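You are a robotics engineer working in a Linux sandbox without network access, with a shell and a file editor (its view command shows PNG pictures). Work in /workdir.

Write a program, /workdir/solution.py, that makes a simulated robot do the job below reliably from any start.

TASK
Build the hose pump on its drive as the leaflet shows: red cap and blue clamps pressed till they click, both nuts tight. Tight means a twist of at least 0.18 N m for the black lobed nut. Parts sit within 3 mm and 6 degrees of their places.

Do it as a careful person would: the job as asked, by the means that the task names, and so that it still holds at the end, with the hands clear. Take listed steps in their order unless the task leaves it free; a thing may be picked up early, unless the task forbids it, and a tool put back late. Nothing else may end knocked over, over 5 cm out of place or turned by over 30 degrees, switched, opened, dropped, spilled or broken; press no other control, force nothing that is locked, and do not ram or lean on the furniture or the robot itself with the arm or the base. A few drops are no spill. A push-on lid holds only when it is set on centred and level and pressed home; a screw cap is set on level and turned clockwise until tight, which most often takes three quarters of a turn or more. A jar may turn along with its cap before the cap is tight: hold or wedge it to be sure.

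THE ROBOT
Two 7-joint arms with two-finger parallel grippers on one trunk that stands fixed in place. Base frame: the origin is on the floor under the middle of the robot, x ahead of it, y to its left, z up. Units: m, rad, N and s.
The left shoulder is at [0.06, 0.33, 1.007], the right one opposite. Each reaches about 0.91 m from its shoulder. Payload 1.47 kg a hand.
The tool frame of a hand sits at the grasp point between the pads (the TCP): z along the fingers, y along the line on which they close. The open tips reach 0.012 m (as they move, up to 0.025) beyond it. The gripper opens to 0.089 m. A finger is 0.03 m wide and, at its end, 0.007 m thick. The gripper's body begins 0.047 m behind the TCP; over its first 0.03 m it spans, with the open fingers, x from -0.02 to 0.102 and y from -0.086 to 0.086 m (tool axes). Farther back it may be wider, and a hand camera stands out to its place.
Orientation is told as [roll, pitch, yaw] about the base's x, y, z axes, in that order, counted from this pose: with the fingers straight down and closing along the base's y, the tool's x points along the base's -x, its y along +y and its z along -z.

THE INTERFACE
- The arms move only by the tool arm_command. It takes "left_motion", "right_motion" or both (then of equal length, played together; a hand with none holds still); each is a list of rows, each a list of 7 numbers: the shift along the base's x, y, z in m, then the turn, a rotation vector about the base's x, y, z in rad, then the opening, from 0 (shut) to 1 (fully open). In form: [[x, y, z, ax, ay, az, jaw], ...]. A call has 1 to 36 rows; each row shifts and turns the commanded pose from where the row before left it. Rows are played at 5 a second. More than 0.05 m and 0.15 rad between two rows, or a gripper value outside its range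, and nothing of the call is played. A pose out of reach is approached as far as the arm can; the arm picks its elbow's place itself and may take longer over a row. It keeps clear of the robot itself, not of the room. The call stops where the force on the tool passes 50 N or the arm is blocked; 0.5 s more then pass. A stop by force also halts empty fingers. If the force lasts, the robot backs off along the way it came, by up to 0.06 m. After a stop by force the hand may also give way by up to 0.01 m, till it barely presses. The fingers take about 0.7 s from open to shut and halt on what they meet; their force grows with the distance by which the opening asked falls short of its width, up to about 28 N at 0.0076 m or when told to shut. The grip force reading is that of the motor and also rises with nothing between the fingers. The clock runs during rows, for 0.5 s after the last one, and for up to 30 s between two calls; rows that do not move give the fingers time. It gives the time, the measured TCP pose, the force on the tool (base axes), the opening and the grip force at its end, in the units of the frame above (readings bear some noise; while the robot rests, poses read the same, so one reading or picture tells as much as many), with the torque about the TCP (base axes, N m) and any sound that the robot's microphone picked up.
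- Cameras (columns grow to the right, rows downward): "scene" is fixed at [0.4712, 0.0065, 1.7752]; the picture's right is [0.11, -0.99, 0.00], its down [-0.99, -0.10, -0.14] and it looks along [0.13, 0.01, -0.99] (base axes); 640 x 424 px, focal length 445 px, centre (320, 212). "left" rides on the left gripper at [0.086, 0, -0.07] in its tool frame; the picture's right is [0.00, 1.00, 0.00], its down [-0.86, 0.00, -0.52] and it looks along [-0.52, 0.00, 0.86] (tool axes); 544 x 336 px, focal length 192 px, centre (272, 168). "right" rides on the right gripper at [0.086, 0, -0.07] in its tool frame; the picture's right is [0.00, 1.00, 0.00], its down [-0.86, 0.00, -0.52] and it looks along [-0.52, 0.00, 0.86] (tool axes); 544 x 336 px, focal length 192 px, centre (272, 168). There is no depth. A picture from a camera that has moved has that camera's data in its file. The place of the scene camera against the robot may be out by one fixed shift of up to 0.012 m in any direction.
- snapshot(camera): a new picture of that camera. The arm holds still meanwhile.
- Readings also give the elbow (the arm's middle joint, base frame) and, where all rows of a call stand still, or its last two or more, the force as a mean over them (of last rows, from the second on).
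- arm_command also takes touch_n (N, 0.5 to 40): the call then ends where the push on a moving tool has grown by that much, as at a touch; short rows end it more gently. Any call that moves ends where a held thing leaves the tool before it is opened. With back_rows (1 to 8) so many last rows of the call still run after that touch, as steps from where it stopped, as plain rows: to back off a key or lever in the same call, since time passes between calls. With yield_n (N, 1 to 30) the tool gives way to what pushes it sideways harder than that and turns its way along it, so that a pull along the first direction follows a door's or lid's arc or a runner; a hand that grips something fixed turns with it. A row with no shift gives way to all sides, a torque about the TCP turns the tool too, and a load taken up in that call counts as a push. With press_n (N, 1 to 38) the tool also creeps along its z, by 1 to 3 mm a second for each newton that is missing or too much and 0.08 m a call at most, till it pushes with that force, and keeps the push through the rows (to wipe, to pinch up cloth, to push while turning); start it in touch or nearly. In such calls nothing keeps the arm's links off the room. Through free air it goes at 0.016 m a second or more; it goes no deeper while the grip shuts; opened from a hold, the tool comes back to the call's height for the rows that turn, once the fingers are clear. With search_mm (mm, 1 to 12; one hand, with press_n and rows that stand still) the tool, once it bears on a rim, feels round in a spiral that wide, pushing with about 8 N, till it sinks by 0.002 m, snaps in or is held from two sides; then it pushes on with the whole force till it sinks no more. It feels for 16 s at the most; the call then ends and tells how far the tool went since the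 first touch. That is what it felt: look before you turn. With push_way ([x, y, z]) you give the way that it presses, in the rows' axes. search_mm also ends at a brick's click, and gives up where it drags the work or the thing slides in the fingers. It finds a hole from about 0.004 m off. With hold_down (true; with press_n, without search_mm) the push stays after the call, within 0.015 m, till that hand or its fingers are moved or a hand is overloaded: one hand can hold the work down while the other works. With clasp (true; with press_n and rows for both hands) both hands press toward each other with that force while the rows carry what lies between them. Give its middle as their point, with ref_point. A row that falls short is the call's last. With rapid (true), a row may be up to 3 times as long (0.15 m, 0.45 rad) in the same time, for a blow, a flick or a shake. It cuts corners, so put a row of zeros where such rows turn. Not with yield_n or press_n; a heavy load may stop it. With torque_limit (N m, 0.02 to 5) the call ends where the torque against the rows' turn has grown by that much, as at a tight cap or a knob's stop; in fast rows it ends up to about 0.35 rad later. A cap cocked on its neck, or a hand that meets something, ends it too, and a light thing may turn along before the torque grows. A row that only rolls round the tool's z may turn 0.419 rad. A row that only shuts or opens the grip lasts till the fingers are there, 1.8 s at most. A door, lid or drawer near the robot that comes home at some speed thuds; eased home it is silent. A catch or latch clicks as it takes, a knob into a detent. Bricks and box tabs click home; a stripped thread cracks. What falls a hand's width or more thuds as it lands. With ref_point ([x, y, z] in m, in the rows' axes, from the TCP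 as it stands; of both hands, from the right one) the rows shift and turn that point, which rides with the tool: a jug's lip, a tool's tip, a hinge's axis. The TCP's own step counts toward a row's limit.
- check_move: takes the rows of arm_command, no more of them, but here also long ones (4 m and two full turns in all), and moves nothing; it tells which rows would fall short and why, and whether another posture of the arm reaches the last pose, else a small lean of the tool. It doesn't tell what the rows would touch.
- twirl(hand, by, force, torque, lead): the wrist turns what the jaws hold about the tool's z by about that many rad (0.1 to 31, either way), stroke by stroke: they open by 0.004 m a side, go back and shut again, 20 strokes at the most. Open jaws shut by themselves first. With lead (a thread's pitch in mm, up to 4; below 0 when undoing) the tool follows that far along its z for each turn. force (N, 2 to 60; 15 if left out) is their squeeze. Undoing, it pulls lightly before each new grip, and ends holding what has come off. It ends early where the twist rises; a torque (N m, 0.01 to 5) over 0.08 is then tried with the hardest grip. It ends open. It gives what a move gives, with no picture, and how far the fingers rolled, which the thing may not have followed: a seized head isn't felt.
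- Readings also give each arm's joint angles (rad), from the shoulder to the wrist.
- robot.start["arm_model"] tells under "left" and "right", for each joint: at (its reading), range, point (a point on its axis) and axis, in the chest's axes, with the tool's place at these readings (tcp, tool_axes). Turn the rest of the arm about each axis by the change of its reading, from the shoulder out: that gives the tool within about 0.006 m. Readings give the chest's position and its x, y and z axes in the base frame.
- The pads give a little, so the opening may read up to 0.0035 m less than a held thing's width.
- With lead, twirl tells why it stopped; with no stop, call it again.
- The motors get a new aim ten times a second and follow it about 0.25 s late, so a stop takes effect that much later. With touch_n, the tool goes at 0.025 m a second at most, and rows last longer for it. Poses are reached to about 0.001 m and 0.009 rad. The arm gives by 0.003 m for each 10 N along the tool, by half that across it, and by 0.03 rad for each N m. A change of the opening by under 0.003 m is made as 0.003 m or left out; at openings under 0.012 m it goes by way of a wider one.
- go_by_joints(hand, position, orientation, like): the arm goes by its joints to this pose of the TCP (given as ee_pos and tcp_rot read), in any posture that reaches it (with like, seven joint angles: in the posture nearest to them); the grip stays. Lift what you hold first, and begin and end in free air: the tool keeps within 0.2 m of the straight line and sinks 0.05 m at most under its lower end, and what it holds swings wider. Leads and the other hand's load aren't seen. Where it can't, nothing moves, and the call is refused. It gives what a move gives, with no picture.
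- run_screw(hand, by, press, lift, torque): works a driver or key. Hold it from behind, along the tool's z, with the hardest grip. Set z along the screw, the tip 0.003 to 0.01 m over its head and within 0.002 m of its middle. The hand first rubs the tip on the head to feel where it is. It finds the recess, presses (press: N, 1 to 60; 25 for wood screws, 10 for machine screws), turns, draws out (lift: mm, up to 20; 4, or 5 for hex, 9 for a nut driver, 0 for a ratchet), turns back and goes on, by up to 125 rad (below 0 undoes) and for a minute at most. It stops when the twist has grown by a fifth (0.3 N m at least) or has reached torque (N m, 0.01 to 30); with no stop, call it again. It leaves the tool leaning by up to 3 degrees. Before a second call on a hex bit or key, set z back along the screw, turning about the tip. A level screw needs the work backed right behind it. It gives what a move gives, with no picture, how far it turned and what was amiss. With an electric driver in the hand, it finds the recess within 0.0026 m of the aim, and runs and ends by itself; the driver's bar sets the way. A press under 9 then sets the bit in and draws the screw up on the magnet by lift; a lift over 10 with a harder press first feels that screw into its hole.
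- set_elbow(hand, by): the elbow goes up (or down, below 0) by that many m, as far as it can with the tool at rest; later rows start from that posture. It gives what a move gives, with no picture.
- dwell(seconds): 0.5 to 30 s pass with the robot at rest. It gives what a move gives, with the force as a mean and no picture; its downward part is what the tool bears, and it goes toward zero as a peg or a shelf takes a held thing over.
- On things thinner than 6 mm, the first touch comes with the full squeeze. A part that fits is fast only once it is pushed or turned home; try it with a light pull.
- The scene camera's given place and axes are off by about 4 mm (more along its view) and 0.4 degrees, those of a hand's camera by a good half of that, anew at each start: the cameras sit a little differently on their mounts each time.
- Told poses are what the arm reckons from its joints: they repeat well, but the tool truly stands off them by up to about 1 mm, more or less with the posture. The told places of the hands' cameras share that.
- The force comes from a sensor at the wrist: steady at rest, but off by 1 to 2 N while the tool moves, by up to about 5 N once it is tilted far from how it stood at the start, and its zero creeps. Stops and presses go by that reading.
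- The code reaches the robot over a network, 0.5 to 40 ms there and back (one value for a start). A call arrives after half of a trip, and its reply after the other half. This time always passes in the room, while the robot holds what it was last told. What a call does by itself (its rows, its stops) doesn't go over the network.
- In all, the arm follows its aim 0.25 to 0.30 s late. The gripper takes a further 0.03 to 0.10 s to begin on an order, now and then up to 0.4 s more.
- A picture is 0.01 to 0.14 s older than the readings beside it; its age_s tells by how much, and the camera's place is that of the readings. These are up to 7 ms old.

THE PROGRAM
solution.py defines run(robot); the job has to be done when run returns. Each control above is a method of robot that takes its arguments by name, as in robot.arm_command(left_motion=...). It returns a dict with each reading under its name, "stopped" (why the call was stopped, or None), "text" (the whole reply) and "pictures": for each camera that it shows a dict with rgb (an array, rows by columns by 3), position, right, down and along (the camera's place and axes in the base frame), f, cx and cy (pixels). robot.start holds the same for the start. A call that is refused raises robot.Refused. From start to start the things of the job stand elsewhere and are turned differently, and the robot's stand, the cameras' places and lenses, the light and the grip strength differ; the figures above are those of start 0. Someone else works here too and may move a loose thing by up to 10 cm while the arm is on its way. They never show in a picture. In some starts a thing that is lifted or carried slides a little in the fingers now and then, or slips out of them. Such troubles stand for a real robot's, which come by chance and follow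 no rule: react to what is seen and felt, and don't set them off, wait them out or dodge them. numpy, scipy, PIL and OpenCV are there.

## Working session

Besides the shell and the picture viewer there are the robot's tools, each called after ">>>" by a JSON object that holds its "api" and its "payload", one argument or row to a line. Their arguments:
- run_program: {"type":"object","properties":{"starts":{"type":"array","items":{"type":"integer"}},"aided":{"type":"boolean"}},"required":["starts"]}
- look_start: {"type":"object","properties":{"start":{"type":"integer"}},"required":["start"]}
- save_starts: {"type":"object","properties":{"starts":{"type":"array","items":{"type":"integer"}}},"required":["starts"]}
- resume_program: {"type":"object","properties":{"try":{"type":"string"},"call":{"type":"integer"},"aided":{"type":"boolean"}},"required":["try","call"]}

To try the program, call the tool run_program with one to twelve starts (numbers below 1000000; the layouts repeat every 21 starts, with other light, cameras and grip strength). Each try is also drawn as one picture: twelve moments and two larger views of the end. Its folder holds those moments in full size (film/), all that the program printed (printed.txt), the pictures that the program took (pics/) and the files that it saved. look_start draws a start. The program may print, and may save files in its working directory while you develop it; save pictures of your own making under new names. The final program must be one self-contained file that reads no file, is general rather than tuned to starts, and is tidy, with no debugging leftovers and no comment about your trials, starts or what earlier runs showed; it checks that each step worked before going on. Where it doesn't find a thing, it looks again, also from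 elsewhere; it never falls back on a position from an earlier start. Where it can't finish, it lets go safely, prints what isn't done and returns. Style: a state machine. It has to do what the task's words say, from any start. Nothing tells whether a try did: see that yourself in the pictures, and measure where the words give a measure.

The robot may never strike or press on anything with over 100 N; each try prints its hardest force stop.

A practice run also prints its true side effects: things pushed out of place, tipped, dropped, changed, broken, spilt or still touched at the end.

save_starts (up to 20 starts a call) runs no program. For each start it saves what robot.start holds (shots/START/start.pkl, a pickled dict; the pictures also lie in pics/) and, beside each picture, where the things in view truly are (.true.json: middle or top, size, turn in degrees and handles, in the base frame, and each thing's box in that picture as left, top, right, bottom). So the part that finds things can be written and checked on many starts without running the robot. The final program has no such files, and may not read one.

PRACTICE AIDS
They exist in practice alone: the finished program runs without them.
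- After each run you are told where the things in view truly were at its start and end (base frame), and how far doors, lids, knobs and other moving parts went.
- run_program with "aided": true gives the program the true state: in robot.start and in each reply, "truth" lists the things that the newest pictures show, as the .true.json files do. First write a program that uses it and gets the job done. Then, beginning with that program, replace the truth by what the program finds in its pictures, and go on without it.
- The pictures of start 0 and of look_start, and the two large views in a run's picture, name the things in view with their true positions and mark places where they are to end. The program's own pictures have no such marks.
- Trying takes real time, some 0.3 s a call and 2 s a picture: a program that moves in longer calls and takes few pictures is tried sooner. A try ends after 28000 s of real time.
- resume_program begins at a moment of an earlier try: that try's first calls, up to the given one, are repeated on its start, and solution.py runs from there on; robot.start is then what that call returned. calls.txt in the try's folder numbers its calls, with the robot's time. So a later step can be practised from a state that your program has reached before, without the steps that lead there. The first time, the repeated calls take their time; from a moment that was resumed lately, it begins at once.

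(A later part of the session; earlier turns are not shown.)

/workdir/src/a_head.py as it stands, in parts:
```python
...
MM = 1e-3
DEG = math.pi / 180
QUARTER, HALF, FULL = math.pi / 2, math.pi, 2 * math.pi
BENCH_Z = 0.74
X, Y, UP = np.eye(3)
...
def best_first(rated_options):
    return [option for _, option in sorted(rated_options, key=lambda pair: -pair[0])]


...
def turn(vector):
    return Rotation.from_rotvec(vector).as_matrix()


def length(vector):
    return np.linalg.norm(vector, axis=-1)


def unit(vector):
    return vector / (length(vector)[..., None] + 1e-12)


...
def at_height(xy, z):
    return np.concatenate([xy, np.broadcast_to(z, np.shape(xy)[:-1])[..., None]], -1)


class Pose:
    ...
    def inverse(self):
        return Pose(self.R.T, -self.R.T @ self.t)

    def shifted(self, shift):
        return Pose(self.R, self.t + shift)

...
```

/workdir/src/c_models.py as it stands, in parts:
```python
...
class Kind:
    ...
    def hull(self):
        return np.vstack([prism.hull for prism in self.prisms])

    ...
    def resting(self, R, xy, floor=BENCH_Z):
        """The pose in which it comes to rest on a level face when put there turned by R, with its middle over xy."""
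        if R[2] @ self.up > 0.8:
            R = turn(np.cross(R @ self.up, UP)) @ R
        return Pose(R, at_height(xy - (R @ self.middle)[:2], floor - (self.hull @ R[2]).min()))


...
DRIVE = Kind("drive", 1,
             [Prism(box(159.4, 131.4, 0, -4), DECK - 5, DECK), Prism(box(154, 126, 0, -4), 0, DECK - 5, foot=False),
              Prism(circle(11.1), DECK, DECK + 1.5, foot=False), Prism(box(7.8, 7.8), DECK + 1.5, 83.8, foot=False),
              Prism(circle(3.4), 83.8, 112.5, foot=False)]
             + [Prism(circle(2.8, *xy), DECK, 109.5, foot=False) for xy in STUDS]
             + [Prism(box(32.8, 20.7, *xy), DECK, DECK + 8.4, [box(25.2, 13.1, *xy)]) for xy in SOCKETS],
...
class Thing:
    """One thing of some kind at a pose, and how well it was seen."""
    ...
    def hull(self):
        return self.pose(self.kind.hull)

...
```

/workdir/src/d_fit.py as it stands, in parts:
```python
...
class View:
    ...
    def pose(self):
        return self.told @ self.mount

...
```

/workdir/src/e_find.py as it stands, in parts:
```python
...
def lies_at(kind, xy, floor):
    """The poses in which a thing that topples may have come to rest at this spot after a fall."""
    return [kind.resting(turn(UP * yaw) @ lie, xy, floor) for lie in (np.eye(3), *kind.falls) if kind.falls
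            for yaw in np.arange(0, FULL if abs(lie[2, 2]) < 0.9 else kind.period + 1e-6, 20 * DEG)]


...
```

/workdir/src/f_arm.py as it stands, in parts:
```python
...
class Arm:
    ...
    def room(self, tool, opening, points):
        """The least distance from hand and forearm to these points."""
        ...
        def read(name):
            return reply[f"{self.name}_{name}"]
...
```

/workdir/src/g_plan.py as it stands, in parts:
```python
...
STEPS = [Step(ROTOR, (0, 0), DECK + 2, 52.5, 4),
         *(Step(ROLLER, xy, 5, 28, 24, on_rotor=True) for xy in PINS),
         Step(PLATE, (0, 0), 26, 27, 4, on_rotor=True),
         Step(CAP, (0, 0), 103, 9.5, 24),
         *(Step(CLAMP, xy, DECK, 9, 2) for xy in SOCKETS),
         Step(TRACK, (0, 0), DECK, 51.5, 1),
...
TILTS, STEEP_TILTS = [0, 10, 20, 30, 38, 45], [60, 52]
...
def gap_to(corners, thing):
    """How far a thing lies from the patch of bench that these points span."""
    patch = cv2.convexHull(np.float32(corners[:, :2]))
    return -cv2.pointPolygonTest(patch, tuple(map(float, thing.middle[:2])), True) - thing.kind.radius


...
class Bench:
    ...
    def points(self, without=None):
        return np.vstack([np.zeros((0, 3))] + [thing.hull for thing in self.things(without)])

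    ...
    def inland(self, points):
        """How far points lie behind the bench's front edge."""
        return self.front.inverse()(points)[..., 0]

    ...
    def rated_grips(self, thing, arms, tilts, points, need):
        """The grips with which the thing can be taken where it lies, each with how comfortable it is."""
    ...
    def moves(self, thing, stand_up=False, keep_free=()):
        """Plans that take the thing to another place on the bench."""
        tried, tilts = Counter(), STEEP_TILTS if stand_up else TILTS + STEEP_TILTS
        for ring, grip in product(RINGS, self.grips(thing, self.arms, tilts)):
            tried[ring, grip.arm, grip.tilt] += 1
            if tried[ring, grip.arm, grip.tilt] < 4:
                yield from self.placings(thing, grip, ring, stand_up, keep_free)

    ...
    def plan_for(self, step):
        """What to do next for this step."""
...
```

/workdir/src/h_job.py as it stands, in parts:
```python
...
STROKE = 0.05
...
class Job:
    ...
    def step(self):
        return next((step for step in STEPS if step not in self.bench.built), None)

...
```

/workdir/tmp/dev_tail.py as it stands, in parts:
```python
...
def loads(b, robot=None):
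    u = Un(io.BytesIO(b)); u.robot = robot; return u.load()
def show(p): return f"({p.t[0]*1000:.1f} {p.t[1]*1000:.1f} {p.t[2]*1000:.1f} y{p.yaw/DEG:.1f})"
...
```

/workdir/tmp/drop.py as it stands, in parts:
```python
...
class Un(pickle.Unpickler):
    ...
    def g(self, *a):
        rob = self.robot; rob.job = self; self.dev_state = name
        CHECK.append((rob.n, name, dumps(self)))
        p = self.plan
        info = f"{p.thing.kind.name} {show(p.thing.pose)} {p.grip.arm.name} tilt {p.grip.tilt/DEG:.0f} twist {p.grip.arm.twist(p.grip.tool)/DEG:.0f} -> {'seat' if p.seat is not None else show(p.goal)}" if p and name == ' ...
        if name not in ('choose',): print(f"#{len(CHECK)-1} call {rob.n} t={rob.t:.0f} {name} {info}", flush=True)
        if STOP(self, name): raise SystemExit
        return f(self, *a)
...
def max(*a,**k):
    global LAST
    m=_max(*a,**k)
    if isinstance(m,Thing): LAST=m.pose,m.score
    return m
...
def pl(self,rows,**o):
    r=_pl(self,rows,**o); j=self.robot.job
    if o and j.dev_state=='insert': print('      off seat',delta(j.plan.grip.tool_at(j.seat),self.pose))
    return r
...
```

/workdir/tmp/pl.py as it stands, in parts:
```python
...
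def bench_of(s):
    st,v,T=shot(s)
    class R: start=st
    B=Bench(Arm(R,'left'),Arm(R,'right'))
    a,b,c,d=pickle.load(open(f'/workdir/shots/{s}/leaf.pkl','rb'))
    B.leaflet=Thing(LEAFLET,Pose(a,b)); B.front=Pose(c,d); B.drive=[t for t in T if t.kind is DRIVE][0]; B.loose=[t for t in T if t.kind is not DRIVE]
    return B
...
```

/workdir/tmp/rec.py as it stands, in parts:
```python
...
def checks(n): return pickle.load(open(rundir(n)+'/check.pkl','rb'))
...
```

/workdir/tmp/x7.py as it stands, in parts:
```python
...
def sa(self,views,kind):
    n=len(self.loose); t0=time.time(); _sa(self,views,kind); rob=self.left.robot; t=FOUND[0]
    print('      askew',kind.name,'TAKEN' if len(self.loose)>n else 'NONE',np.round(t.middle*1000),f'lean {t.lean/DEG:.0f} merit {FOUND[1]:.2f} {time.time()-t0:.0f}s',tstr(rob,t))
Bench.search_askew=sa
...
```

```bash
cd /workdir; cat tmp/dev_tail.py | head -90; cat > tmp/c1.py <<'E'
exec(open('/workdir/tmp/pl.py').read())
def job_at(run,start,k):
    n,name,b=checks((run,start))[k]; return name,loads(b)
if __name__=='__main__':
  for run,start,k in [(53,260,148),(53,217,96)]:
    name,j=job_at(run,start,k); print(start,name,type(j))
E
python tmp/c1.py
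```

```text
# ================================================================ development tail
import re, pickle, io, base64, sys, time, traceback, zlib
np.set_printoptions(precision=2, suppress=True, linewidth=200)
G = globals()
KINDS = {k.name: k for k in (DRIVE, LEAFLET, BENCH) + PARTS}
class Rob:
    def __init__(s, robot, n=0):
        s.r, s.n, s.start, s.Refused, s.t, s.truth, s.job = robot, n, robot.start, robot.Refused, 0, robot.start.get('truth'), None
    def __getattr__(s, name):
        f = getattr(s.r, name)
        def call(**kw):
            s.n += 1
            r = f(**kw)
            s.t = r.get('time', s.t)
            if r.get('truth'): s.truth = r['truth']
            opts = {k: v for k, v in kw.items() if not k.endswith('_motion')}
            hand = 'right' if 'right_motion' in kw or kw.get('hand') == 'right' else 'left'
            if name == 'snapshot':
                for c, p in r['pictures'].items(): p['call'] = s.n
            extra = [l for l in r['text'].split('\n') if l and not any(l.startswith(k) for k in ('left_', 'right_', 'time', 'chest', 'left joints', 'right joints'))]
            if name != 'snapshot' and (VERBOSE or opts or r['stopped']):
                rows = kw.get(hand + '_motion')
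                print(f"   [{s.n}] {s.t:.0f}s {hand[0]} {name if rows is None else len(rows)} {opts if name!='go_by_joints' else ''} p={np.array(r[hand+'_ee_pos'])*1000} F={np.array(r[hand+'_contact_force'])} Tz={r[hand+'_ft_torque'][2]:.2f} w={r[hand+'_width']*1000:.1f}", re.sub(r'stopped in row (\d+) \(\w+ hand\): the force on the tool changed.*', r'TOUCH \1', ' | '.join(extra))[:420])
            return r
        return call
class Pk(pickle.Pickler):
    def persistent_id(s, o):
        if isinstance(o, Kind): return ('kind', o.name)
        if isinstance(o, Step): return ('step', STEPS.index(o))
        if isinstance(o, Rob): return ('robot',)
        if isinstance(o, Prism): return ('prism', [l / MM for l in o.loops], o.z0 / MM, o.z1 / MM)
        if isinstance(o, type) and G.get(o.__name__) is o and o.__module__ == Pose.__module__: return ('class', o.__name__)
    def reducer_override(s, o):
        if isinstance(o, View):
            return (dict, ([('is_view', 1), ('call', o.picture.get('call')), ('cam', {k: v for k, v in o.picture.items() if k != 'rgb'}), ('told', o.told), ('mount', o.mount), ('screens', o.screens)],))
        return NotImplemented
class Un(pickle.Unpickler):
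    def persistent_load(s, p):
        if p[0] == 'prism': return Prism(p[1][0], p[2], p[3], [h[::-1] for h in p[1][1:]])
        return {'kind': lambda: KINDS[p[1]], 'step': lambda: STEPS[p[1]], 'robot': lambda: s.robot, 'class': lambda: G[p[1]]}[p[0]]()
def dumps(o):
    b = io.BytesIO(); Pk(b).dump(o); return b.getvalue()
def loads(b, robot=None):
    u = Un(io.BytesIO(b)); u.robot = robot; return u.load()
def show(p): return f"({p.t[0]*1000:.1f} {p.t[1]*1000:.1f} {p.t[2]*1000:.1f} y{p.yaw/DEG:.1f})"
def delta(a, b): return f"[{(b.t-a.t)*1000} {a.turn_to(b)/DEG}]"
RECORD = []
_look = Arm.look
def look(self):
    v = _look(self); job = self.robot.job
    RECORD.append(dumps(dict(view=v, arm=self.name, tool=self.pose, width=self.width, load=self.load and (self.load.kind, self.load.held), state=job.dev_state, step=job.step, things=job.bench.things(), thing=job.plan and job.plan.thing)))
    return v
Arm.look = look
STATES = [n for n in STATE_NAMES]
def wrap_state(name):
    f = getattr(Job, name)
    def g(self, *a):
        rob = self.robot; rob.job = self; self.dev_state = name
        CHECK.append((rob.n, name, dumps(self)))
        p = self.plan
        info = f"{p.thing.kind.name} {show(p.thing.pose)} {p.grip.arm.name} tilt {p.grip.tilt/DEG:.0f} twist {p.grip.arm.twist(p.grip.tool)/DEG:.0f} -> {'seat' if p.seat is not None else show(p.goal)}" if p and name == 'approach' else ''
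        if name not in ('choose',): print(f"#{len(CHECK)-1} call {rob.n} t={rob.t:.0f} {name} {info}", flush=True)
        if STOP(self, name): raise SystemExit
        return f(self, *a)
    g.__name__ = name
    setattr(Job, name, g)
CHECK = []
for _n in STATES: wrap_state(_n)
EXTRA
def run(robot):
    rob = Rob(robot, RESUME_CALL); t0 = time.time(); out = sys.stdout; sys.stdout = open('log.txt', 'w')
    try:
        if RESUME:
            job = loads(zlib.decompress(base64.b64decode(RESUME)), rob); job.left.note(robot.start) if 'left_ee_pos' in robot.start else None
            rob.job = job
            job.run(getattr(job, RESUME_STATE))
        else:
            job = Job(rob); job.run(job.survey)
    except SystemExit:
        pass
    except Exception:
        traceback.print_exc(file=sys.stdout)
    sys.stdout.close(); sys.stdout = out; text = open('log.txt').read().split('\n')
    print(' / '.join(l[9:60] for l in text if (l.startswith(('Setback', 'Not done')) and 'let go' not in l) or 'Error' in l)[:300])
    print('calls', rob.n, 'sim', rob.t, 'real', round(time.time() - t0))
    pickle.dump(CHECK, open('check.pkl', 'wb')); pickle.dump(RECORD, open('record.pkl', 'wb'))
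260 choose <class '__main__.Job'>
217 choose <class '__main__.Job'>
```

```bash
cd /workdir; cat > tmp/c2.py <<'E'
exec(open('/workdir/tmp/c1.py').read().split("if __name__")[0])
def stuck(run,start):
    C=checks((run,start))
    for k in range(len(C)-1):
        if C[k][1]=='choose' and C[k+1][1]=='recover':
            j=loads(C[k][2])
            if any(t.kind is j.step.kind for t in j.bench.loose): yield k,j
if __name__=='__main__':
  for run,start in [(53,260),(53,217),(53,218),(53,214)]:
    k,j=next(stuck(run,start)); B=j.bench
    print('==',start,k,j.step.kind.name,'drive',show(B.drive.pose))
    for t in B.loose:
        if t.kind is j.step.kind:
            print(' ',show(t.pose),'in drive',np.round(B.drive.pose.inverse()(t.middle)*1000),'lean',round(t.lean/DEG),'up',np.round(t.up,2))
            pts=B.points(without=t)
            for need in (4*MM,2*MM,0.5*MM):
                G_=best_first(B.rated_grips(t,B.arms,TILTS+STEEP_TILTS,pts,need))
                print('   need',need,[(g.arm.name[0],round(g.tilt/DEG),round(g.width/MM),round(g.facing/DEG),round(g.arm.room(g.tool,g.opening,pts)/MM,1)) for g in G_[:8]])
            print('   moves',len(list(islice(B.moves(t),60))),'standing',len(list(islice(B.moves(t,True),60))))
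    t0=time.time(); print(B.plan_for(j.step),time.time()-t0)
E
python tmp/c2.py
```

```text
== 260 148 clamp drive (658.2 248.6 740.0 y-174.0)
  (582.1 151.6 756.3 y-49.9) in drive [81. 85. 16.] lean 180 up [-0. -0. -1.]
   need 0.004 []
   need 0.002 []
   need 0.0005 [('r', 20, 24, 40, np.float64(1.0)), ('l', 20, 24, 40, np.float64(1.0)), ('l', 30, 24, 40, np.float64(0.5)), ('l', 38, 24, 40, np.float64(0.5)), ('l', 45, 24, 40, np.float64(0.5)), ('l', 52, 24, 40, np.float64(1.5)), ('l', 60, 24, 40, np.float64(0.9))]
   moves 0 standing 0
None 0.11419844627380371
== 217 89 roller drive (650.8 163.6 740.0 y-8.5)
  (630.5 83.0 740.0 y-5.4) in drive [ -8. -83.  10.] lean 0 up [-0. -0.  1.]
   need 0.004 []
   need 0.002 []
   need 0.0005 []
   moves 0 standing 0
None 1.2795825004577637
== 218 76 roller drive (655.4 248.2 740.0 y-174.8)
  (596.6 325.9 740.0 y0.8) in drive [ 52. -83.  10.] lean 0 up [-0. -0.  1.]
   need 0.004 []
   need 0.002 []
   need 0.0005 []
   moves 0 standing 0
None 0.8470058441162109
== 214 81 roller drive (685.2 161.5 740.0 y-83.8)
  (747.8 272.6 749.4 y32.9) in drive [-95.  78.   9.] lean 90 up [ 0.54 -0.84 -0.  ]
   need 0.004 []
   need 0.002 []
   need 0.0005 [('l', 45, 20, -57, np.float64(0.8))]
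   moves 0 standing 0
None 0.029259443283081055
```

```bash
cd /workdir; cp -r src old/src12; cat src/e_find.py; sed -n 1,113p src/b_shapes.py
```

```text
# ---------------------------------------------------------------- finding things on the bench

SEEN, SEEN_ON_PUMP = 0.38, 0.55
WORK_LOW, WORK_HIGH = np.array([0.3, -0.6]), np.array([1.0, 0.8])


class Chart:
    """A square grid over a part of the bench, or of another level face; columns run along x and rows along y."""

    def __init__(self, low, high, cell, floor=BENCH_Z):
        self.cell, self.floor = cell, floor
        self.xy = np.stack(np.meshgrid(*(np.arange(a, b, cell) for a, b in zip(low, high))), -1)

    def edge_field(self, view, z):
        """Where the grid at this height lies in the view, and the doubled direction of the edges there."""
        uv = view.project(at_height(self.xy, z))
        image = cv2.GaussianBlur(lookup(view.rgb.astype(np.float32), uv), (0, 0), 0.8)
        gx, gy = cv2.Scharr(image, -1, 1, 0) / 32, cv2.Scharr(image, -1, 0, 1) / 32
        scale = view.inside(uv) / ((gx * gx + gy * gy).sum(2) + (3 * view.grain) ** 2)
        return uv, np.float32((gx * gx - gy * gy).sum(2) * scale), np.float32((2 * gx * gy).sum(2) * scale)

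    def mean_over(self, image, xy, weights):
        """For each cell, the weighted mean of the image over these offsets from it."""
        cells = np.round(xy / self.cell).astype(int)
        half = np.abs(cells).max()
        kernel = np.zeros((2 * half + 1,) * 2, np.float32)
        np.add.at(kernel, (cells[:, 1] + half, cells[:, 0] + half), weights / len(cells))
        return cv2.filter2D(image, -1, kernel, borderType=cv2.BORDER_CONSTANT)


def peaks(view, chart, kind, height, outline, ways, inner, yaws, count):
    """Level poses at which an outline shows at this height, with the kind's colour inside; the likeliest first."""
    uv, straight, slanted = chart.edge_field(view, chart.floor + height)
    colour = np.float32(view.likeness(kind, uv) * view.inside(uv))
    best, best_yaw = np.zeros_like(colour), np.zeros_like(colour)
    for yaw in yaws:
        spin = turn(UP * yaw)[:2, :2].T
        doubled = 2 * (np.arctan2(ways[:, 1], ways[:, 0]) + yaw + QUARTER)
        edges = (chart.mean_over(straight, outline @ spin, np.cos(doubled))
                 + chart.mean_over(slanted, outline @ spin, np.sin(doubled)))
        score = edges * chart.mean_over(colour, inner @ spin, 1.0)
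        best_yaw[score > best] = yaw
        best = np.maximum(best, score)
    for _ in range(count):
        peak = np.unravel_index(best.argmax(), best.shape)
        if best[peak] < 0.12:
            return
        yield Pose.level(*chart.xy[peak], chart.floor, best_yaw[peak])
        cv2.circle(best, peak[::-1], round(min(1.2 * length(outline).max(), 30 * MM) / chart.cell), 0, -1)


def best_fit(views, kind, guesses, hiders=lambda pose: (), spreads=(2, 1.5, 1)):
    """The thing on the bench, from whichever guess leads to the best agreement of its edges."""
    free = slack(5, 5, 0, 0, 0, 10)
    tries = [fit(views, kind.prisms, guess, free, hiders(guess), spreads) for guess in guesses]
    best = max(tries, key=lambda tried: tried[1])[0]
    return Thing(kind, *fit(views, kind.prisms, best, free, hiders(best), (1.5, 1, 1)))


def evidence(views, thing, others):
    """How much speaks for a thing's pose: edges that show count for it, edges that do not count against it."""
    found = (Edges(view, *thing.solid, others) for view in views)
    return sum((edges.match(thing.pose, 1)[3] - SEEN * edges.weights).sum() for edges in found if len(edges.points))


def merit(views, thing, others):
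    """A thing's score, raised where its colour is seen."""
    return thing.score * (0.7 + np.mean([view.colour(thing, others)[0] for view in views]))


def lines_across(view, kind, span, near, far, count):
    """Straight edges of this length that run across the robot's front with the kind's colour behind them."""
    line = np.stack([np.zeros(100), np.linspace(-span / 2, span / 2, 100)], 1)
    return peaks(view, Chart((near, -0.5), (far, 0.8), 3 * MM), kind, 0.0, line, np.tile(Y[:2], (100, 1)),
                 line + (0.012, 0), np.arange(-30 * DEG, 30 * DEG, 0.008 / span), count)


def find_front(view):
    """A pose on the bench's front edge, with its x pointing into the bench."""
    return next(lines_across(view, BENCH, 0.9, 0.25, 0.7, 1), None)


def find_leaflet(view):
    """The leaflet, by its foot line and then by its whole outline."""
    guesses = [line @ Pose(t=Y * aside * MM) @ Y_UP
               for line in lines_across(view, LEAFLET, 0.42, 0.65, 1.15, 50) for aside in range(-24, 25, 8)]
    return best_fit([view], LEAFLET, guesses) if guesses else None


def rated(view, thing, others):
    """The thing, with its score lowered where its colour, or the bench round it, is not seen."""
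    colour, share = view.colour(thing, others)
    round_it = at_height(thing.middle[:2] + circle(thing.kind.radius + 7 * MM), BENCH_Z)
    round_it = round_it[view.shows(round_it, [thing.solid, *others])]
    setting = view.likeness(BENCH, view.project(round_it)[None]).mean() if len(round_it) else 0
    thing.score *= colour * min(1, 3 * share) * (1 if thing.raised else min(1, 1.3 * setting))
    return thing


def guesses_at(kind, spot):
    """The poses that a thing found at this spot may have."""
    yaws = [0, HALF] if kind.period == FULL else np.arange(0, kind.period + 1e-6, 10 * DEG)
    return [spot.turned(UP * yaw) for yaw in yaws]


def lies_at(kind, xy, floor):
    """The poses in which a thing that topples may have come to rest at this spot after a fall."""
    return [kind.resting(turn(UP * yaw) @ lie, xy, floor) for lie in (np.eye(3), *kind.falls) if kind.falls
            for yaw in np.arange(0, FULL if abs(lie[2, 2]) < 0.9 else kind.period + 1e-6, 20 * DEG)]


def find_things(view, kind, low, high, known, riders=(), upset=False, floor=BENCH_Z, least=SEEN):
    """The things of one kind that the view shows between two corners of the bench, the surest first.

    riders: solids that stand on such a thing, in its own frame.
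    upset: whether such a thing may have fallen over.
    floor: the height of what it lies on.
    least: the score that it must have.
    """
    def hiders(pose):
        return [thing.solid for thing in known] + [(prisms, pose @ place) for prisms, place in riders]

    face = kind.prisms[0]
    loops = [loop for prism in kind.prisms if abs(prism.z1 - face.z1) < 10 * MM for loop in prism.loops]
    outlines = [along_outline(loop, 2 * MM) for loop in loops if np.ptp(loop, axis=0).max() > 10 * MM]
    outline, ways = (np.vstack(column) for column in zip(*outlines))
    chart = Chart(low, high, 3 * MM if kind.large else 2 * MM, floor)
    steps = math.ceil(FULL * length(outline).max() / (2.5 * chart.cell)) if kind.period == FULL else 1
    spots = peaks(view, chart, kind, face.z1, outline, ways, face.marrow[:, :2],
                  np.arange(steps) * FULL / steps, 3 * kind.count + 3)
    guesses = (guesses_at(kind, spot) + (lies_at(kind, spot.t[:2], floor) if upset else []) for spot in spots)
    things = [best_fit([view], kind, poses, hiders) for poses in guesses]
    things = [rated(view, thing, hiders(thing.pose)) for thing in things]
    found = []
    for thing in sorted(things, key=lambda thing: -thing.score):
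        behind = thing.face + 0.2 * unit(thing.face - view.pose.t)
        taken = [other.solid for other in (*known, *found) if other.kind is kind]
        overlap = hidden(at_height(thing.face[:, :2], floor), thing.middle + UP, [other.solid for other in known])
        distinct = view.shows(behind, taken).sum() > 0.7 * view.shows(behind).sum() and overlap.mean() < 0.3
        if thing.score > least and distinct:
            found.append(thing)
    return found


def find_on(view, kind, base, known):
    """The small things of one kind that have fallen onto a large part that lies on the bench."""
    xy, top = base.hull[:, :2], BENCH_Z + base.kind.prisms[0].z1
    return [thing for thing in find_things(view, kind, xy.min(0), xy.max(0), known, upset=True, floor=top)
            if hidden(thing.face, thing.middle - UP, [base.solid]).mean() > 0.2]


# ---------------------------------------------------------------- finding a large part at any slant

ANY_SLANT = slack(4, 4, 4, 8, 8, 8)


def slants(most, step):
    """Turns that lean an upright thing by up to an angle, evenly spread about a step apart."""
    leans = np.arccos(np.linspace(1, math.cos(most), round(FULL * (1 - math.cos(most)) / step ** 2)))
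    return [turn(heading(k * HALF * (3 - math.sqrt(5))) * lean) for k, lean in enumerate(leans)]


def stray_edges(view, others):
    """For each pixel on a sharp edge that no known solid explains, the directions in the room along and across it."""
    doubled = ((view.slopes[0] + 1j * view.slopes[1]) ** 2).sum(2)
    slope, angle = np.float32(np.sqrt(np.abs(doubled))), np.angle(doubled) / 2
    sharp = np.maximum(slope - cv2.GaussianBlur(slope, (0, 0), 2.5) - 0.5 * view.grain, 0)
    rays = unit(at_height((np.dstack(np.indices(slope.shape)[::-1]) - view.centre) / view.f, 1.0))
    known = hidden(view.pose(0.2 * rays.reshape(-1, 3)), view.pose.t, view.screens).reshape(slope.shape)
    for prisms, pose in others:
        u, v = np.round(view.project(pose(Edges(view, prisms, pose, others).points))).astype(int).T
        known[v, u] = True
    clear = np.sqrt(sharp / (sharp + 2 * view.grain)) * ~maximum_filter(known, 5, mode="constant", cval=1)
    across = unit(np.cross(rays, np.dstack([-np.sin(angle), np.cos(angle), 0 * angle]))) * clear[..., None]
    return np.cross(across, rays) @ view.pose.R.T, across @ view.pose.R.T


def outline_poses(views, kind, centre, others):
    """Poses near a place at which the views agree on the main face's outline; the likeliest first."""
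    cell, ways = 5 * MM, np.array([R[:, 2] for R in slants(QUARTER, 29 * DEG)])
    xy = Chart(centre - 0.17, centre + 0.17, cell / 2).xy.swapaxes(0, 1)
    grid = np.stack([at_height(xy, z) for z in BENCH_Z + np.arange(0, 0.16, cell / 2)], 2)
    middles = grid[::2, ::2, ::2]
    covered = hidden(middles.reshape(-1, 3), at_height(centre, 100.0), others).reshape(middles.shape[:3])
    edges = [(*stray_edges(view, others), view.project(grid).reshape(len(grid), -1, 2)) for view in views]
    points, runs = np.array([wire for prism in kind.prisms for wire in prism.wires(12 * MM)]).swapaxes(0, 1)
    points = points - kind.middle
    rim = math.ceil(length(points).max() / cell)

    def edges_along(way):
        seen = sum(lookup(np.float32((along @ way) ** 2 - (across @ way) ** 2), uv) for along, across, uv in edges)
        return np.pad(maximum_filter(seen.reshape(grid.shape[:3]), 3)[::2, ::2, ::2] * ~covered, rim)

    volumes, found = np.array([edges_along(way) for way in ways]), []
    volumes -= volumes.mean(0)
    for slant, yaw in product(slants(HALF if kind.rim else 100 * DEG, 12 * DEG), np.arange(0, kind.period, 15 * DEG)):
        R = slant @ turn(UP * yaw)
        score = sum(volumes[way][tuple(map(slice, corner, corner + covered.shape))] for way, corner in
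                    zip(np.abs(runs @ R.T @ ways.T).argmax(1), np.round(points @ R.T / cell).astype(int) + rim))
        score *= middles[..., 2] + ((kind.hull - kind.middle) @ R[2]).min() > BENCH_Z - 8 * MM
        found.append((score.max(), Pose(R, middles.reshape(-1, 3)[score.argmax()] - R @ kind.middle)))
    return best_first(found)


def find_askew(views, kind, centre, others):
    """The likeliest pose of a large part near a place, whatever it lies on or leans against."""
    guesses = []
    for pose in outline_poses(views, kind, centre, others):
        if len(guesses) < 12 and all(length(pose(kind.hull) - other(kind.hull)).mean() > 0.012 for other in guesses):
            guesses.append(pose)
    spins = [0] if kind.period == FULL else np.arange(0, kind.period, 30 * DEG)
    things = (Thing(kind, *fit(views, kind.prisms, spun(guess, angle), ANY_SLANT, others, (7, *WIDE)))
              for guess, angle in product(guesses, spins))
    return max(things, key=lambda thing: evidence(views, thing, others))


# ---------------------------------------------------------------- shapes (outlines in mm)

def arc(x, y, radius, start, end, count):
    angles = np.radians(np.linspace(start, end, count))
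    return np.stack([x + radius * np.cos(angles), y + radius * np.sin(angles)], 1)


def circle(radius, x=0.0, y=0.0):
    return arc(x, y, radius, 0, 360, 49)[:-1]


def box(width, depth, x=0.0, y=0.0):
    return np.array([[-1, -1], [1, -1], [1, 1], [-1, 1]]) * [width / 2, depth / 2] + [x, y]


def mirrored(half):
    return np.vstack([half, np.array(half)[::-1] * [-1, 1]])


def along_outline(loop, spacing):
    """Evenly spaced points on a closed outline, and its direction at each."""
    sides = np.roll(loop, -1, 0) - loop
    lengths = length(sides)
    ends = np.cumsum(lengths)
    count = max(12, round(ends[-1] / spacing))
    at = (np.arange(count) + 0.5) * ends[-1] / count
    side = np.searchsorted(ends, at)
    ways = sides[side] / lengths[side, None]
    return loop[side] + ways * (at - ends[side] + lengths[side])[:, None], ways


def outward(ways):
    return ways[..., ::-1] * [1, -1]


class Prism:
    """An anticlockwise outline, with holes, drawn out from z0 to z1."""
    CELL = 0.25 * MM
    SKIN = 0.4 * MM

    def __init__(self, outline, z0, z1, holes=(), foot=True):
        self.loops = [np.array(outline, float) * MM] + [np.array(hole, float)[::-1] * MM for hole in holes]
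        self.z0, self.z1, self.foot = z0 * MM, z1 * MM, foot
        self.low = np.append(self.loops[0].min(0), self.z0)
        self.high = np.append(self.loops[0].max(0), self.z1)

    @cached_property
    def core(self):
        """Raster of the section, less a skin so that grazing rays pass."""
        width, height = np.ceil((self.high - self.low)[:2] / self.CELL).astype(int) + 1
        raster = np.zeros((height, width), np.uint8)
        cv2.fillPoly(raster, [np.round((loop - self.low[:2]) / self.CELL).astype(np.int32) for loop in self.loops], 1)
        return cv2.erode(raster, np.ones((5, 5), np.uint8), borderValue=0) > 0

    @cached_property
    def marrow(self):
        """Some hundred points within the prism, close under its top."""
        step = max(1, round(math.sqrt(self.core.sum() / 150)))
        cells = np.argwhere(self.core[step // 2::step, step // 2::step])[:, ::-1] * step + step // 2
        return at_height(self.low[:2] + cells * self.CELL, self.z1 - self.SKIN)

    @cached_property
    def hull(self):
        """Points spread over the prism's walls and top."""
        spacing = max(5 * MM, (self.high - self.low).max() / 20)
        xy = along_outline(self.loops[0], spacing)[0]
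        heights = np.linspace(self.z0, self.z1, 2 + int((self.z1 - self.z0) / (1.5 * spacing)))
        return np.vstack([at_height(xy, z) for z in heights] + [self.marrow[::4]])

    def wires(self, spacing):
        """Points and directions along its axis if it is a pin, else along its top rim, and its foot if it is tall."""
        height, loop = self.z1 - self.z0, self.loops[0]
        if np.ptp(loop, axis=0).max() < 10 * MM:
            return [(np.append(loop.mean(0), z), UP) for z in np.arange(self.z1, self.z0, -spacing / 2)]
        return [(np.append(xy, z), np.append(way, 0)) for xy, way in zip(*along_outline(loop, spacing))
                for z in ([self.z0, self.z1] if height > 30 * MM else [self.z1])]

    def blocks(self, points, eye):
        """Which of the lines from the points to the eye pass through the prism."""
        way = eye - points
        way = np.where(np.abs(way) < 1e-9, 1e-9, way)
        a, b = (self.low + self.SKIN - points) / way, (self.high - self.SKIN - points) / way
        enter = np.maximum(np.minimum(a, b).max(1), 0)
        leave = np.minimum(np.maximum(a, b).min(1), 1)
        hit = enter < leave
        if hit.any():
            steps = enter[hit, None] + (leave - enter)[hit, None] * np.linspace(0, 1, 20)
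            xy = points[hit, None, :2] + steps[..., None] * way[hit, None, :2]
            cell = np.round((xy - self.low[:2]) / self.CELL).astype(int)
            hit[hit] = self.core[cell[..., 1], cell[..., 0]].any(1)
        return hit

    def edges(self, eye, pixel):
        """Points, directions and weights of the edges that face the eye, a few pixels apart."""
        near, far = (self.z1, self.z0) if 2 * eye[2] > self.z0 + self.z1 else (self.z0, self.z1)
        height, spacing = self.z1 - self.z0, 2.5 * pixel
        for loop in self.loops:
            xy, ways = along_outline(loop, spacing)
            wall = (unit(eye - at_height(xy, near))[:, :2] * outward(ways)).sum(1) * height / pixel
            thin = (wall > 0) & (wall < 3)
            yield (at_height(xy, np.where(thin, (near + far) / 2, near)), at_height(ways, 0.0),
                   np.where(thin & (wall > 1), 0.25, 1.0))
            if self.foot:
                yield at_height(xy[wall >= 3], far), at_height(ways[wall >= 3], 0.0), np.full((wall >= 3).sum(), 0.4)
            sides = unit(np.roll(loop, -1, 0) - loop)
            seen = ((eye[:2] - loop) * outward(sides)).sum(1) > 0
            sharp = (sides * np.roll(sides, 1, 0)).sum(1) < 0.7
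            for corner in loop[(seen != np.roll(seen, 1)) | (sharp & seen)]:
                count = int(height * length(unit(eye - at_height(corner, near))[:2]) / spacing)
                z = self.z0 + (np.arange(count) + 0.5) / max(count, 1) * height
                yield at_height(np.tile(corner, (count, 1)), z), np.tile(UP, (count, 1)), np.full(count, 0.7)
```

```bash
cd /workdir; nproc; cat > tmp/near.py <<'E'
exec(open('/workdir/tmp/pl.py').read())
def advance(B,upto):
    for step in STEPS[:upto]:
        for it in range(24):
            p=B.plan_for(step)
            if p is None: return False
            if p.seat is not None:
                B.loose.remove(p.thing); B.built[step]=step.seats[p.seat]; break
            if p.thing is B.drive:
                sh=p.goal.t-B.drive.pose.t; B.drive.pose=B.drive.pose.shifted(unit(sh)*min(length(sh)+.012,STROKE)*.7); continue
            B.loose[B.loose.index(p.thing)]=Thing(p.thing.kind,p.thing.kind.resting(p.goal.R,p.goal(p.thing.kind.middle)[:2]))
    return True
def case(k,maxgap):
    rng=np.random.default_rng(k); B=bench_of(k%20); i=rng.choice([1,2,3,4,6,7,8,11,12]); step=STEPS[i]
    if not advance(B,i): return None
    t=[t for t in B.loose if t.kind is step.kind]; t=min(t,key=lambda t:length(t.middle-B.left.shoulder)); B.loose.remove(t)
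    wall=cKDTree(B.drive.pose(at_height(np.vstack([np.linspace(a,b,160) for a,b in zip(DRIVE.prisms[1].loops[0],np.roll(DRIVE.prisms[1].loops[0],1,0))]),0.))[:,:2])
    others=cKDTree(np.vstack([o.hull for o in B.loose+[B.leaflet]])[:,:2])
    corners=B.drive.pose(at_height(DRIVE.prisms[1].loops[0],0.))
    for _ in range(5000):
        xy=B.drive.pose.t[:2]+rng.uniform(-.15,.15,2); lies=lies_at(step.kind,xy,BENCH_Z)
        falls=[np.eye(3),*step.kind.falls]; R=turn(UP*rng.uniform(0,FULL))@falls[rng.integers(len(falls))]
        n=Thing(step.kind,step.kind.resting(R,xy)); g=wall.query(n.hull[:,:2])[0].min()
        if gap_to(corners,n)+step.kind.radius>5*MM and 0.6*MM<g<maxgap and others.query(n.hull[:,:2])[0].min()>2*MM and B.inland(n.hull).min()>0.005: break
    B.loose.append(n); B.upset.add(step.kind)
    return B,i,n,g
if __name__=='__main__':
    bad=tot=0
    for k in range(int(sys.argv[1]),int(sys.argv[2])):
        c=case(k,0.03)
        if not c: continue
        B,i,n,g=c; last=max(j for j,s in enumerate(STEPS) if s.kind is n.kind); where=np.round(B.drive.pose.inverse()(n.middle)*1000); far=length((n.middle-B.left.shoulder)[:2]); lean=n.lean
        B.built_=None; t0=time.time()
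        S=STEPS[:]; ok=True
        for step in STEPS[i:last+1]:
            for it in range(12):
                p=B.plan_for(step)
                if p is None: ok=False; break
                if p.seat is not None: B.loose.remove(p.thing); B.built[step]=step.seats[p.seat]; break
                if p.thing is B.drive: B.drive.pose=p.goal; continue
                B.loose[B.loose.index(p.thing)]=Thing(p.thing.kind,p.thing.kind.resting(p.goal.R,p.goal(p.thing.kind.middle)[:2]))
            else: ok=False
            if not ok: break
        tot+=1; bad+=not ok
        if not ok: print(k,n.kind.name,f'gap {g*1000:.0f} lean {lean/DEG:.0f} far {far*1000:.0f}',where,f'{time.time()-t0:.0f}s',flush=True)
    print('bad',bad,'of',tot)
E
(for a in 0 40 80; do timeout 560 python tmp/near.py $a $((a+40)) > tmp/near_$a.txt 2>&1 & done; wait); cat tmp/near_*.txt
```

```text
2
4 clamp gap 16 lean 0 far 547 [-43. -93.  16.] 0s
5 clamp gap 16 lean 90 far 735 [-9. 92. 12.] 0s
7 nut gap 1 lean 47 far 703 [89.  6. 11.] 0s
8 clamp gap 16 lean 0 far 722 [-106.   46.   16.] 0s
11 roller gap 5 lean 0 far 691 [-91. -42.  10.] 1s
13 nut gap 7 lean 90 far 702 [93. 14. 11.] 0s
14 roller gap 22 lean 90 far 699 [-112.  -28.    9.] 0s
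15 nut gap 24 lean 180 far 722 [47. 95.  8.] 0s
18 nut gap 19 lean 47 far 529 [108.  45.  11.] 0s
19 clamp gap 2 lean 0 far 543 [-46.  74.  16.] 1s
21 roller gap 17 lean 90 far 707 [-52.  88.   9.] 0s
22 clamp gap 4 lean 90 far 706 [-25. -89.   6.] 0s
25 cap gap 10 lean 0 far 668 [ 95. -24.   7.] 2s
26 nut gap 23 lean 180 far 751 [-13.  94.   8.] 0s
27 roller gap 2 lean 0 far 704 [ 89. -21.  10.] 2s
28 clamp gap 5 lean 90 far 611 [-20. -84.  12.] 0s
32 nut gap 4 lean 180 far 724 [-93. -36.   8.] 1s
33 nut gap 10 lean 90 far 618 [-15. -91.  11.] 1s
35 roller gap 7 lean 0 far 703 [46. 76. 10.] 2s
37 roller gap 18 lean 90 far 545 [72. 87.  9.] 0s
39 nut gap 10 lean 47 far 621 [37. 83. 11.] 0s
bad 21 of 40
40 clamp gap 4 lean 0 far 599 [ 65. -80.  16.] 1s
41 clamp gap 18 lean 90 far 732 [-100.   54.   12.] 1s
42 roller gap 19 lean 90 far 578 [108.  16.   9.] 0s
43 cap gap 17 lean 90 far 590 [-17.  85.   8.] 0s
46 cap gap 3 lean 90 far 653 [-88.   1.   8.] 0s
47 roller gap 16 lean 90 far 648 [ 21. -94.   9.] 1s
49 roller gap 24 lean 90 far 732 [-115.  -14.    9.] 1s
50 nut gap 10 lean 47 far 726 [101.  -7.  11.] 0s
53 clamp gap 1 lean 90 far 696 [90. 53.  6.] 0s
54 roller gap 12 lean 90 far 588 [103.  -6.   9.] 1s
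55 nut gap 10 lean 90 far 709 [50. 81. 11.] 0s
56 roller gap 1 lean 0 far 677 [ 20. -78.  10.] 2s
57 roller gap 16 lean 90 far 599 [ 36. -96.   9.] 0s
61 roller gap 22 lean 90 far 701 [-112.  -48.    9.] 0s
62 cap gap 3 lean 90 far 672 [ 83. -76.   8.] 0s
65 roller gap 23 lean 90 far 554 [  -6. -101.    9.] 1s
68 cap gap 23 lean 90 far 707 [-110.  -39.    8.] 0s
70 clamp gap 12 lean 90 far 734 [ 67. -96.   6.] 0s
72 nut gap 1 lean 180 far 624 [ 22. -81.   8.] 1s
73 nut gap 2 lean 90 far 583 [-47. -78.  11.] 1s
75 clamp gap 18 lean 90 far 510 [ -49. -104.    6.] 0s
78 clamp gap 11 lean 90 far 735 [-104.   69.    6.] 0s
bad 22 of 40
80 nut gap 18 lean 47 far 758 [101.  77.  11.] 0s
87 clamp gap 15 lean 180 far 724 [101. -82.  16.] 0s
88 cap gap 14 lean 90 far 718 [-93.  75.   8.] 0s
90 clamp gap 10 lean 180 far 729 [100. -19.  16.] 0s
98 roller gap 3 lean 90 far 693 [-93. -47.   9.] 0s
100 clamp gap 10 lean 0 far 730 [-1. 81. 16.] 0s
102 roller gap 10 lean 0 far 623 [ 97. -27.  10.] 1s
104 clamp gap 6 lean 0 far 674 [-92.  53.  16.] 0s
105 roller gap 3 lean 0 far 663 [ 90. -26.  10.] 3s
106 cap gap 17 lean 90 far 579 [ 51. -92.   8.] 0s
113 roller gap 1 lean 90 far 691 [86. 53.  9.] 0s
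114 roller gap 5 lean 90 far 614 [-92.  61.   9.] 1s
115 clamp gap 6 lean 0 far 541 [ 20. -85.  16.] 1s
117 roller gap 17 lean 90 far 512 [107.  -4.   9.] 0s
118 roller gap 8 lean 90 far 694 [-94. -53.   9.] 0s
119 roller gap 13 lean 90 far 666 [84. 84.  9.] 0s
bad 16 of 40
```

```bash
cd /workdir; grep -l "drag" runs/*/log.txt runs/*/printed.txt 2>/dev/null | head -8; for f in $(grep -l "drag" runs/00*/printed.txt runs/01*/printed.txt runs/0[012]*/log.txt 2>/dev/null | head -4); do echo == $f; grep -A5 " drag" $f | cut -c1-220 | head -24; done; grep -h -A4 " drag" runs/053*/log.txt | grep moved | head -20
```

```text
runs/021_start100/log.txt
runs/021_start101/log.txt
runs/021_start102/log.txt
runs/021_start103/log.txt
runs/021_start104/log.txt
runs/021_start105/log.txt
runs/021_start106/log.txt
runs/021_start107/log.txt
== runs/009_start15/printed.txt
== runs/019_start13/printed.txt
#16 call 47 t=94 drag 
   [48] 98s l 36 {} p=[747.6  76.2 834. ] F=[ 1.4  0.5 -0.1] Tz=-0.04 w=0.0 stopped in row 19 (left hand): the held thing left the tool; the commanded pose is now the measured one
Setback: the part slipped out of the fingers.
#17 call 48 t=98 recover 
   [49] 100s l 6 {} p=[747.7  76.1 874.2] F=[-0.5  0.7  0.1] Tz=-0.04 w=0.0 
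#18 call 49 t=100 survey 
== runs/019_start16/printed.txt
#14 call 36 t=75 drag 
   [37] 79s l 25 {} p=[627.2  41.7 832.3] F=[ 0.2  0.3 -0.2] Tz=0.00 w=0.0 stopped in row 19 (left hand): the held thing left the tool; the commanded pose is now the measured one
Setback: the part slipped out of the fingers.
#15 call 37 t=79 recover 
   [38] 81s l 6 {} p=[627.   41.2 872.7] F=[0.3 0.  0. ] Tz=0.00 w=0.0 
#16 call 38 t=81 survey 
--
#21 call 49 t=106 drag 
   [50] 110s l 16 {} p=[608.1  46.1 830.1] F=[10.7  1.4  0. ] Tz=0.08 w=8.0 
   [51] 112s l 2 {} p=[608.1  46.1 830.1] F=[ 0.2  0.  -0.1] Tz=0.00 w=23.7 
   [52] 114s l 6 {} p=[602.8  41.8 892.2] F=[ 0.   0.  -0.1] Tz=-0.01 w=23.7 
#22 call 52 t=114 measure_drive 
   [53] 118s l 20 {} p=[610.2  46.2 915.1] F=[-0.4  0.3  0.2] Tz=0.01 w=88.3 
--
#26 call 63 t=132 drag 
   [64] 134s l 7 {} p=[609.2  47.9 828.5] F=[10.7 -0.7  0.1] Tz=0.02 w=8.0 
   [65] 135s l 2 {} p=[609.3  47.9 828.5] F=[ 0.2 -0.4  0. ] Tz=0.00 w=23.7 
   [66] 137s l 7 {} p=[604.1  45.3 889.7] F=[-0.2  0.2  0. ] Tz=0.00 w=23.7 
#27 call 66 t=137 measure_drive 
   [67] 141s l 16 {} p=[610.3  47.6 915. ] F=[-0.2 -0.1  0. ] Tz=0.00 w=88.8 
== runs/021_start100/log.txt
#18 call 50 t=128 drag 
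#19 call 53 t=135 measure_drive 
      drive (682.3 34.7 740.0 y-4.5) 0.79 moved [[2.67 3.75 0.  ] [-0.   -0.    0.29]] TRUE[-0.1  0.1 -0.2] tilt 0
#21 call 57 t=141 approach drive (682.3 34.7 740.0 y-4.5) left tilt 0 twist 21 -> (592.3 34.7 740.0 y-4.5)
#22 call 61 t=147 grasp 
   [63] 151s l 11 {'touch_n': 6} p=[682.3  34.5 828.6] F=[0.4 0.9 0.3] Tz=-0.03 w=24.4 
#23 call 64 t=152 drag 
#24 call 67 t=159 measure_drive 
      drive (650.0 37.3 740.0 y-4.2) 0.80 moved [[2.62 2.8  0.  ] [-0.    0.    0.34]] TRUE[-0.9  0.6 -0.2] tilt 0
#26 call 71 t=164 approach roller (570.8 128.1 740.0 y-1.1) right tilt 0 twist 77 -> (470.0 170.0 740.0 y-60.0)
      refine (569.8 127.7 740.0 y-1.1) 0.72 TRUE[0.2 0.3 0.3] tilt 0
      mount [[ 0.88  0.35 -0.9 ] [0.07 0.13 0.03]]
--
#32 call 96 t=222 drag 
#33 call 99 t=229 measure_drive 
      drive (618.6 57.3 740.0 y-4.2) 0.79 moved [[0.05 4.4  0.  ] [-0.    0.    0.02]] TRUE[-0.5  0.5 -0.2] tilt 0
#35 call 103 t=235 approach rotor (472.1 284.8 740.0 y61.3) left tilt 0 twist -22 -> seat
      refine (472.6 284.5 740.0 y62.6) 0.12 TRUE[  4.4 -19.6  -0.6] tilt 0
#37 call 107 t=241 survey 
      drive (685.0 161.6 740.0 y-83.7) 0.73 moved [[-0.41  2.79  0.  ] [-0.   -0.   -0.08]] TRUE[-0.3 -0.3 -0.2] tilt 0
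      drive (735.4 236.5 740.0 y-89.0) 0.74 moved [[1.3  1.78 0.  ] [-0.   -0.   -0.13]] TRUE[ 0.6  0.5 -0.2] tilt 0
      drive (714.0 239.2 740.0 y-88.9) 0.73 moved [[1.12 2.66 0.  ] [ 0.   -0.    0.08]] TRUE[ 1.  -0.1 -0.2] tilt 0
      drive (683.6 161.5 740.0 y-9.2) 0.69 moved [[1.28 1.17 0.  ] [0.   0.   0.61]] TRUE[-0.3  0.2 -0.2] tilt 0
      drive (650.5 163.6 740.0 y-8.5) 0.68 moved [[2.11 2.06 0.  ] [0.   0.   0.67]] TRUE[-0.2  0.1 -0.2] tilt 0
      drive (657.8 248.2 740.0 y-174.6) 0.78 moved [[-3.64  1.55  0.  ] [-0.   -0.   -1.09]] TRUE[-0.6 -0.  -0.2] tilt 0
      drive (646.2 128.0 740.0 y178.0) 0.78 moved [[-4.51  3.78  0.  ] [-0.  -0.  -1.3]] TRUE[-0.2  0.1 -0.2] tilt 0
      drive (690.1 210.0 740.0 y-174.9) 0.67 moved [[-1.93  2.93  0.  ] [-0.    0.   -0.79]] TRUE[-0.9  0.2 -0.2] tilt 0
      drive (662.6 210.1 740.0 y-175.2) 0.68 moved [[1.92 0.08 0.  ] [-0.   0.  -0.3]] TRUE[-1.4  0.1 -0.2] tilt 0
      drive (687.8 125.2 740.0 y152.7) 0.79 moved [[-1.21 -2.3   0.  ] [-0.    0.    0.33]] TRUE[ 1.2  1.1 -0.2] tilt 0
      drive (653.3 130.6 740.0 y152.8) 0.79 moved [[-0.3  -1.55  0.  ] [-0.    0.   -0.01]] TRUE[ 0.8  0.8 -0.2] tilt 0
      drive (804.4 75.5 740.0 y-8.7) 0.66 moved [[2.88 1.29 0.  ] [-0.   -0.    0.39]] TRUE[-0.1  0.1 -0.2] tilt 0
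      drive (773.9 89.1 740.0 y-8.0) 0.67 moved [[3.06 3.24 0.  ] [-0.   -0.    0.52]] TRUE[-0.6 -0.4 -0.2] tilt 0
      drive (742.8 99.7 740.0 y-7.7) 0.67 moved [[2.86 3.17 0.  ] [-0.    0.    0.41]] TRUE[-0.5  0.  -0.2] tilt 0
      drive (710.3 108.7 740.0 y-7.6) 0.70 moved [[1.6  2.76 0.  ] [-0.   -0.    0.19]] TRUE[ 0.   0.  -0.2] tilt 0
      drive (679.2 124.3 740.0 y-8.0) 0.69 moved [[0.9  2.18 0.  ] [-0.   -0.   -0.34]] TRUE[ 0.  -0.6 -0.2] tilt 0
      drive (647.4 134.6 740.0 y-8.1) 0.67 moved [[1.52 1.96 0.  ] [-0.  0. -0.]] TRUE[-0.1  0.1 -0.2] tilt 0
      drive (658.0 248.8 740.0 y-173.9) 0.80 moved [[-3.06  1.57  0.  ] [-0.   -0.   -0.61]] TRUE[ 0.3 -0.6 -0.2] tilt 0
```

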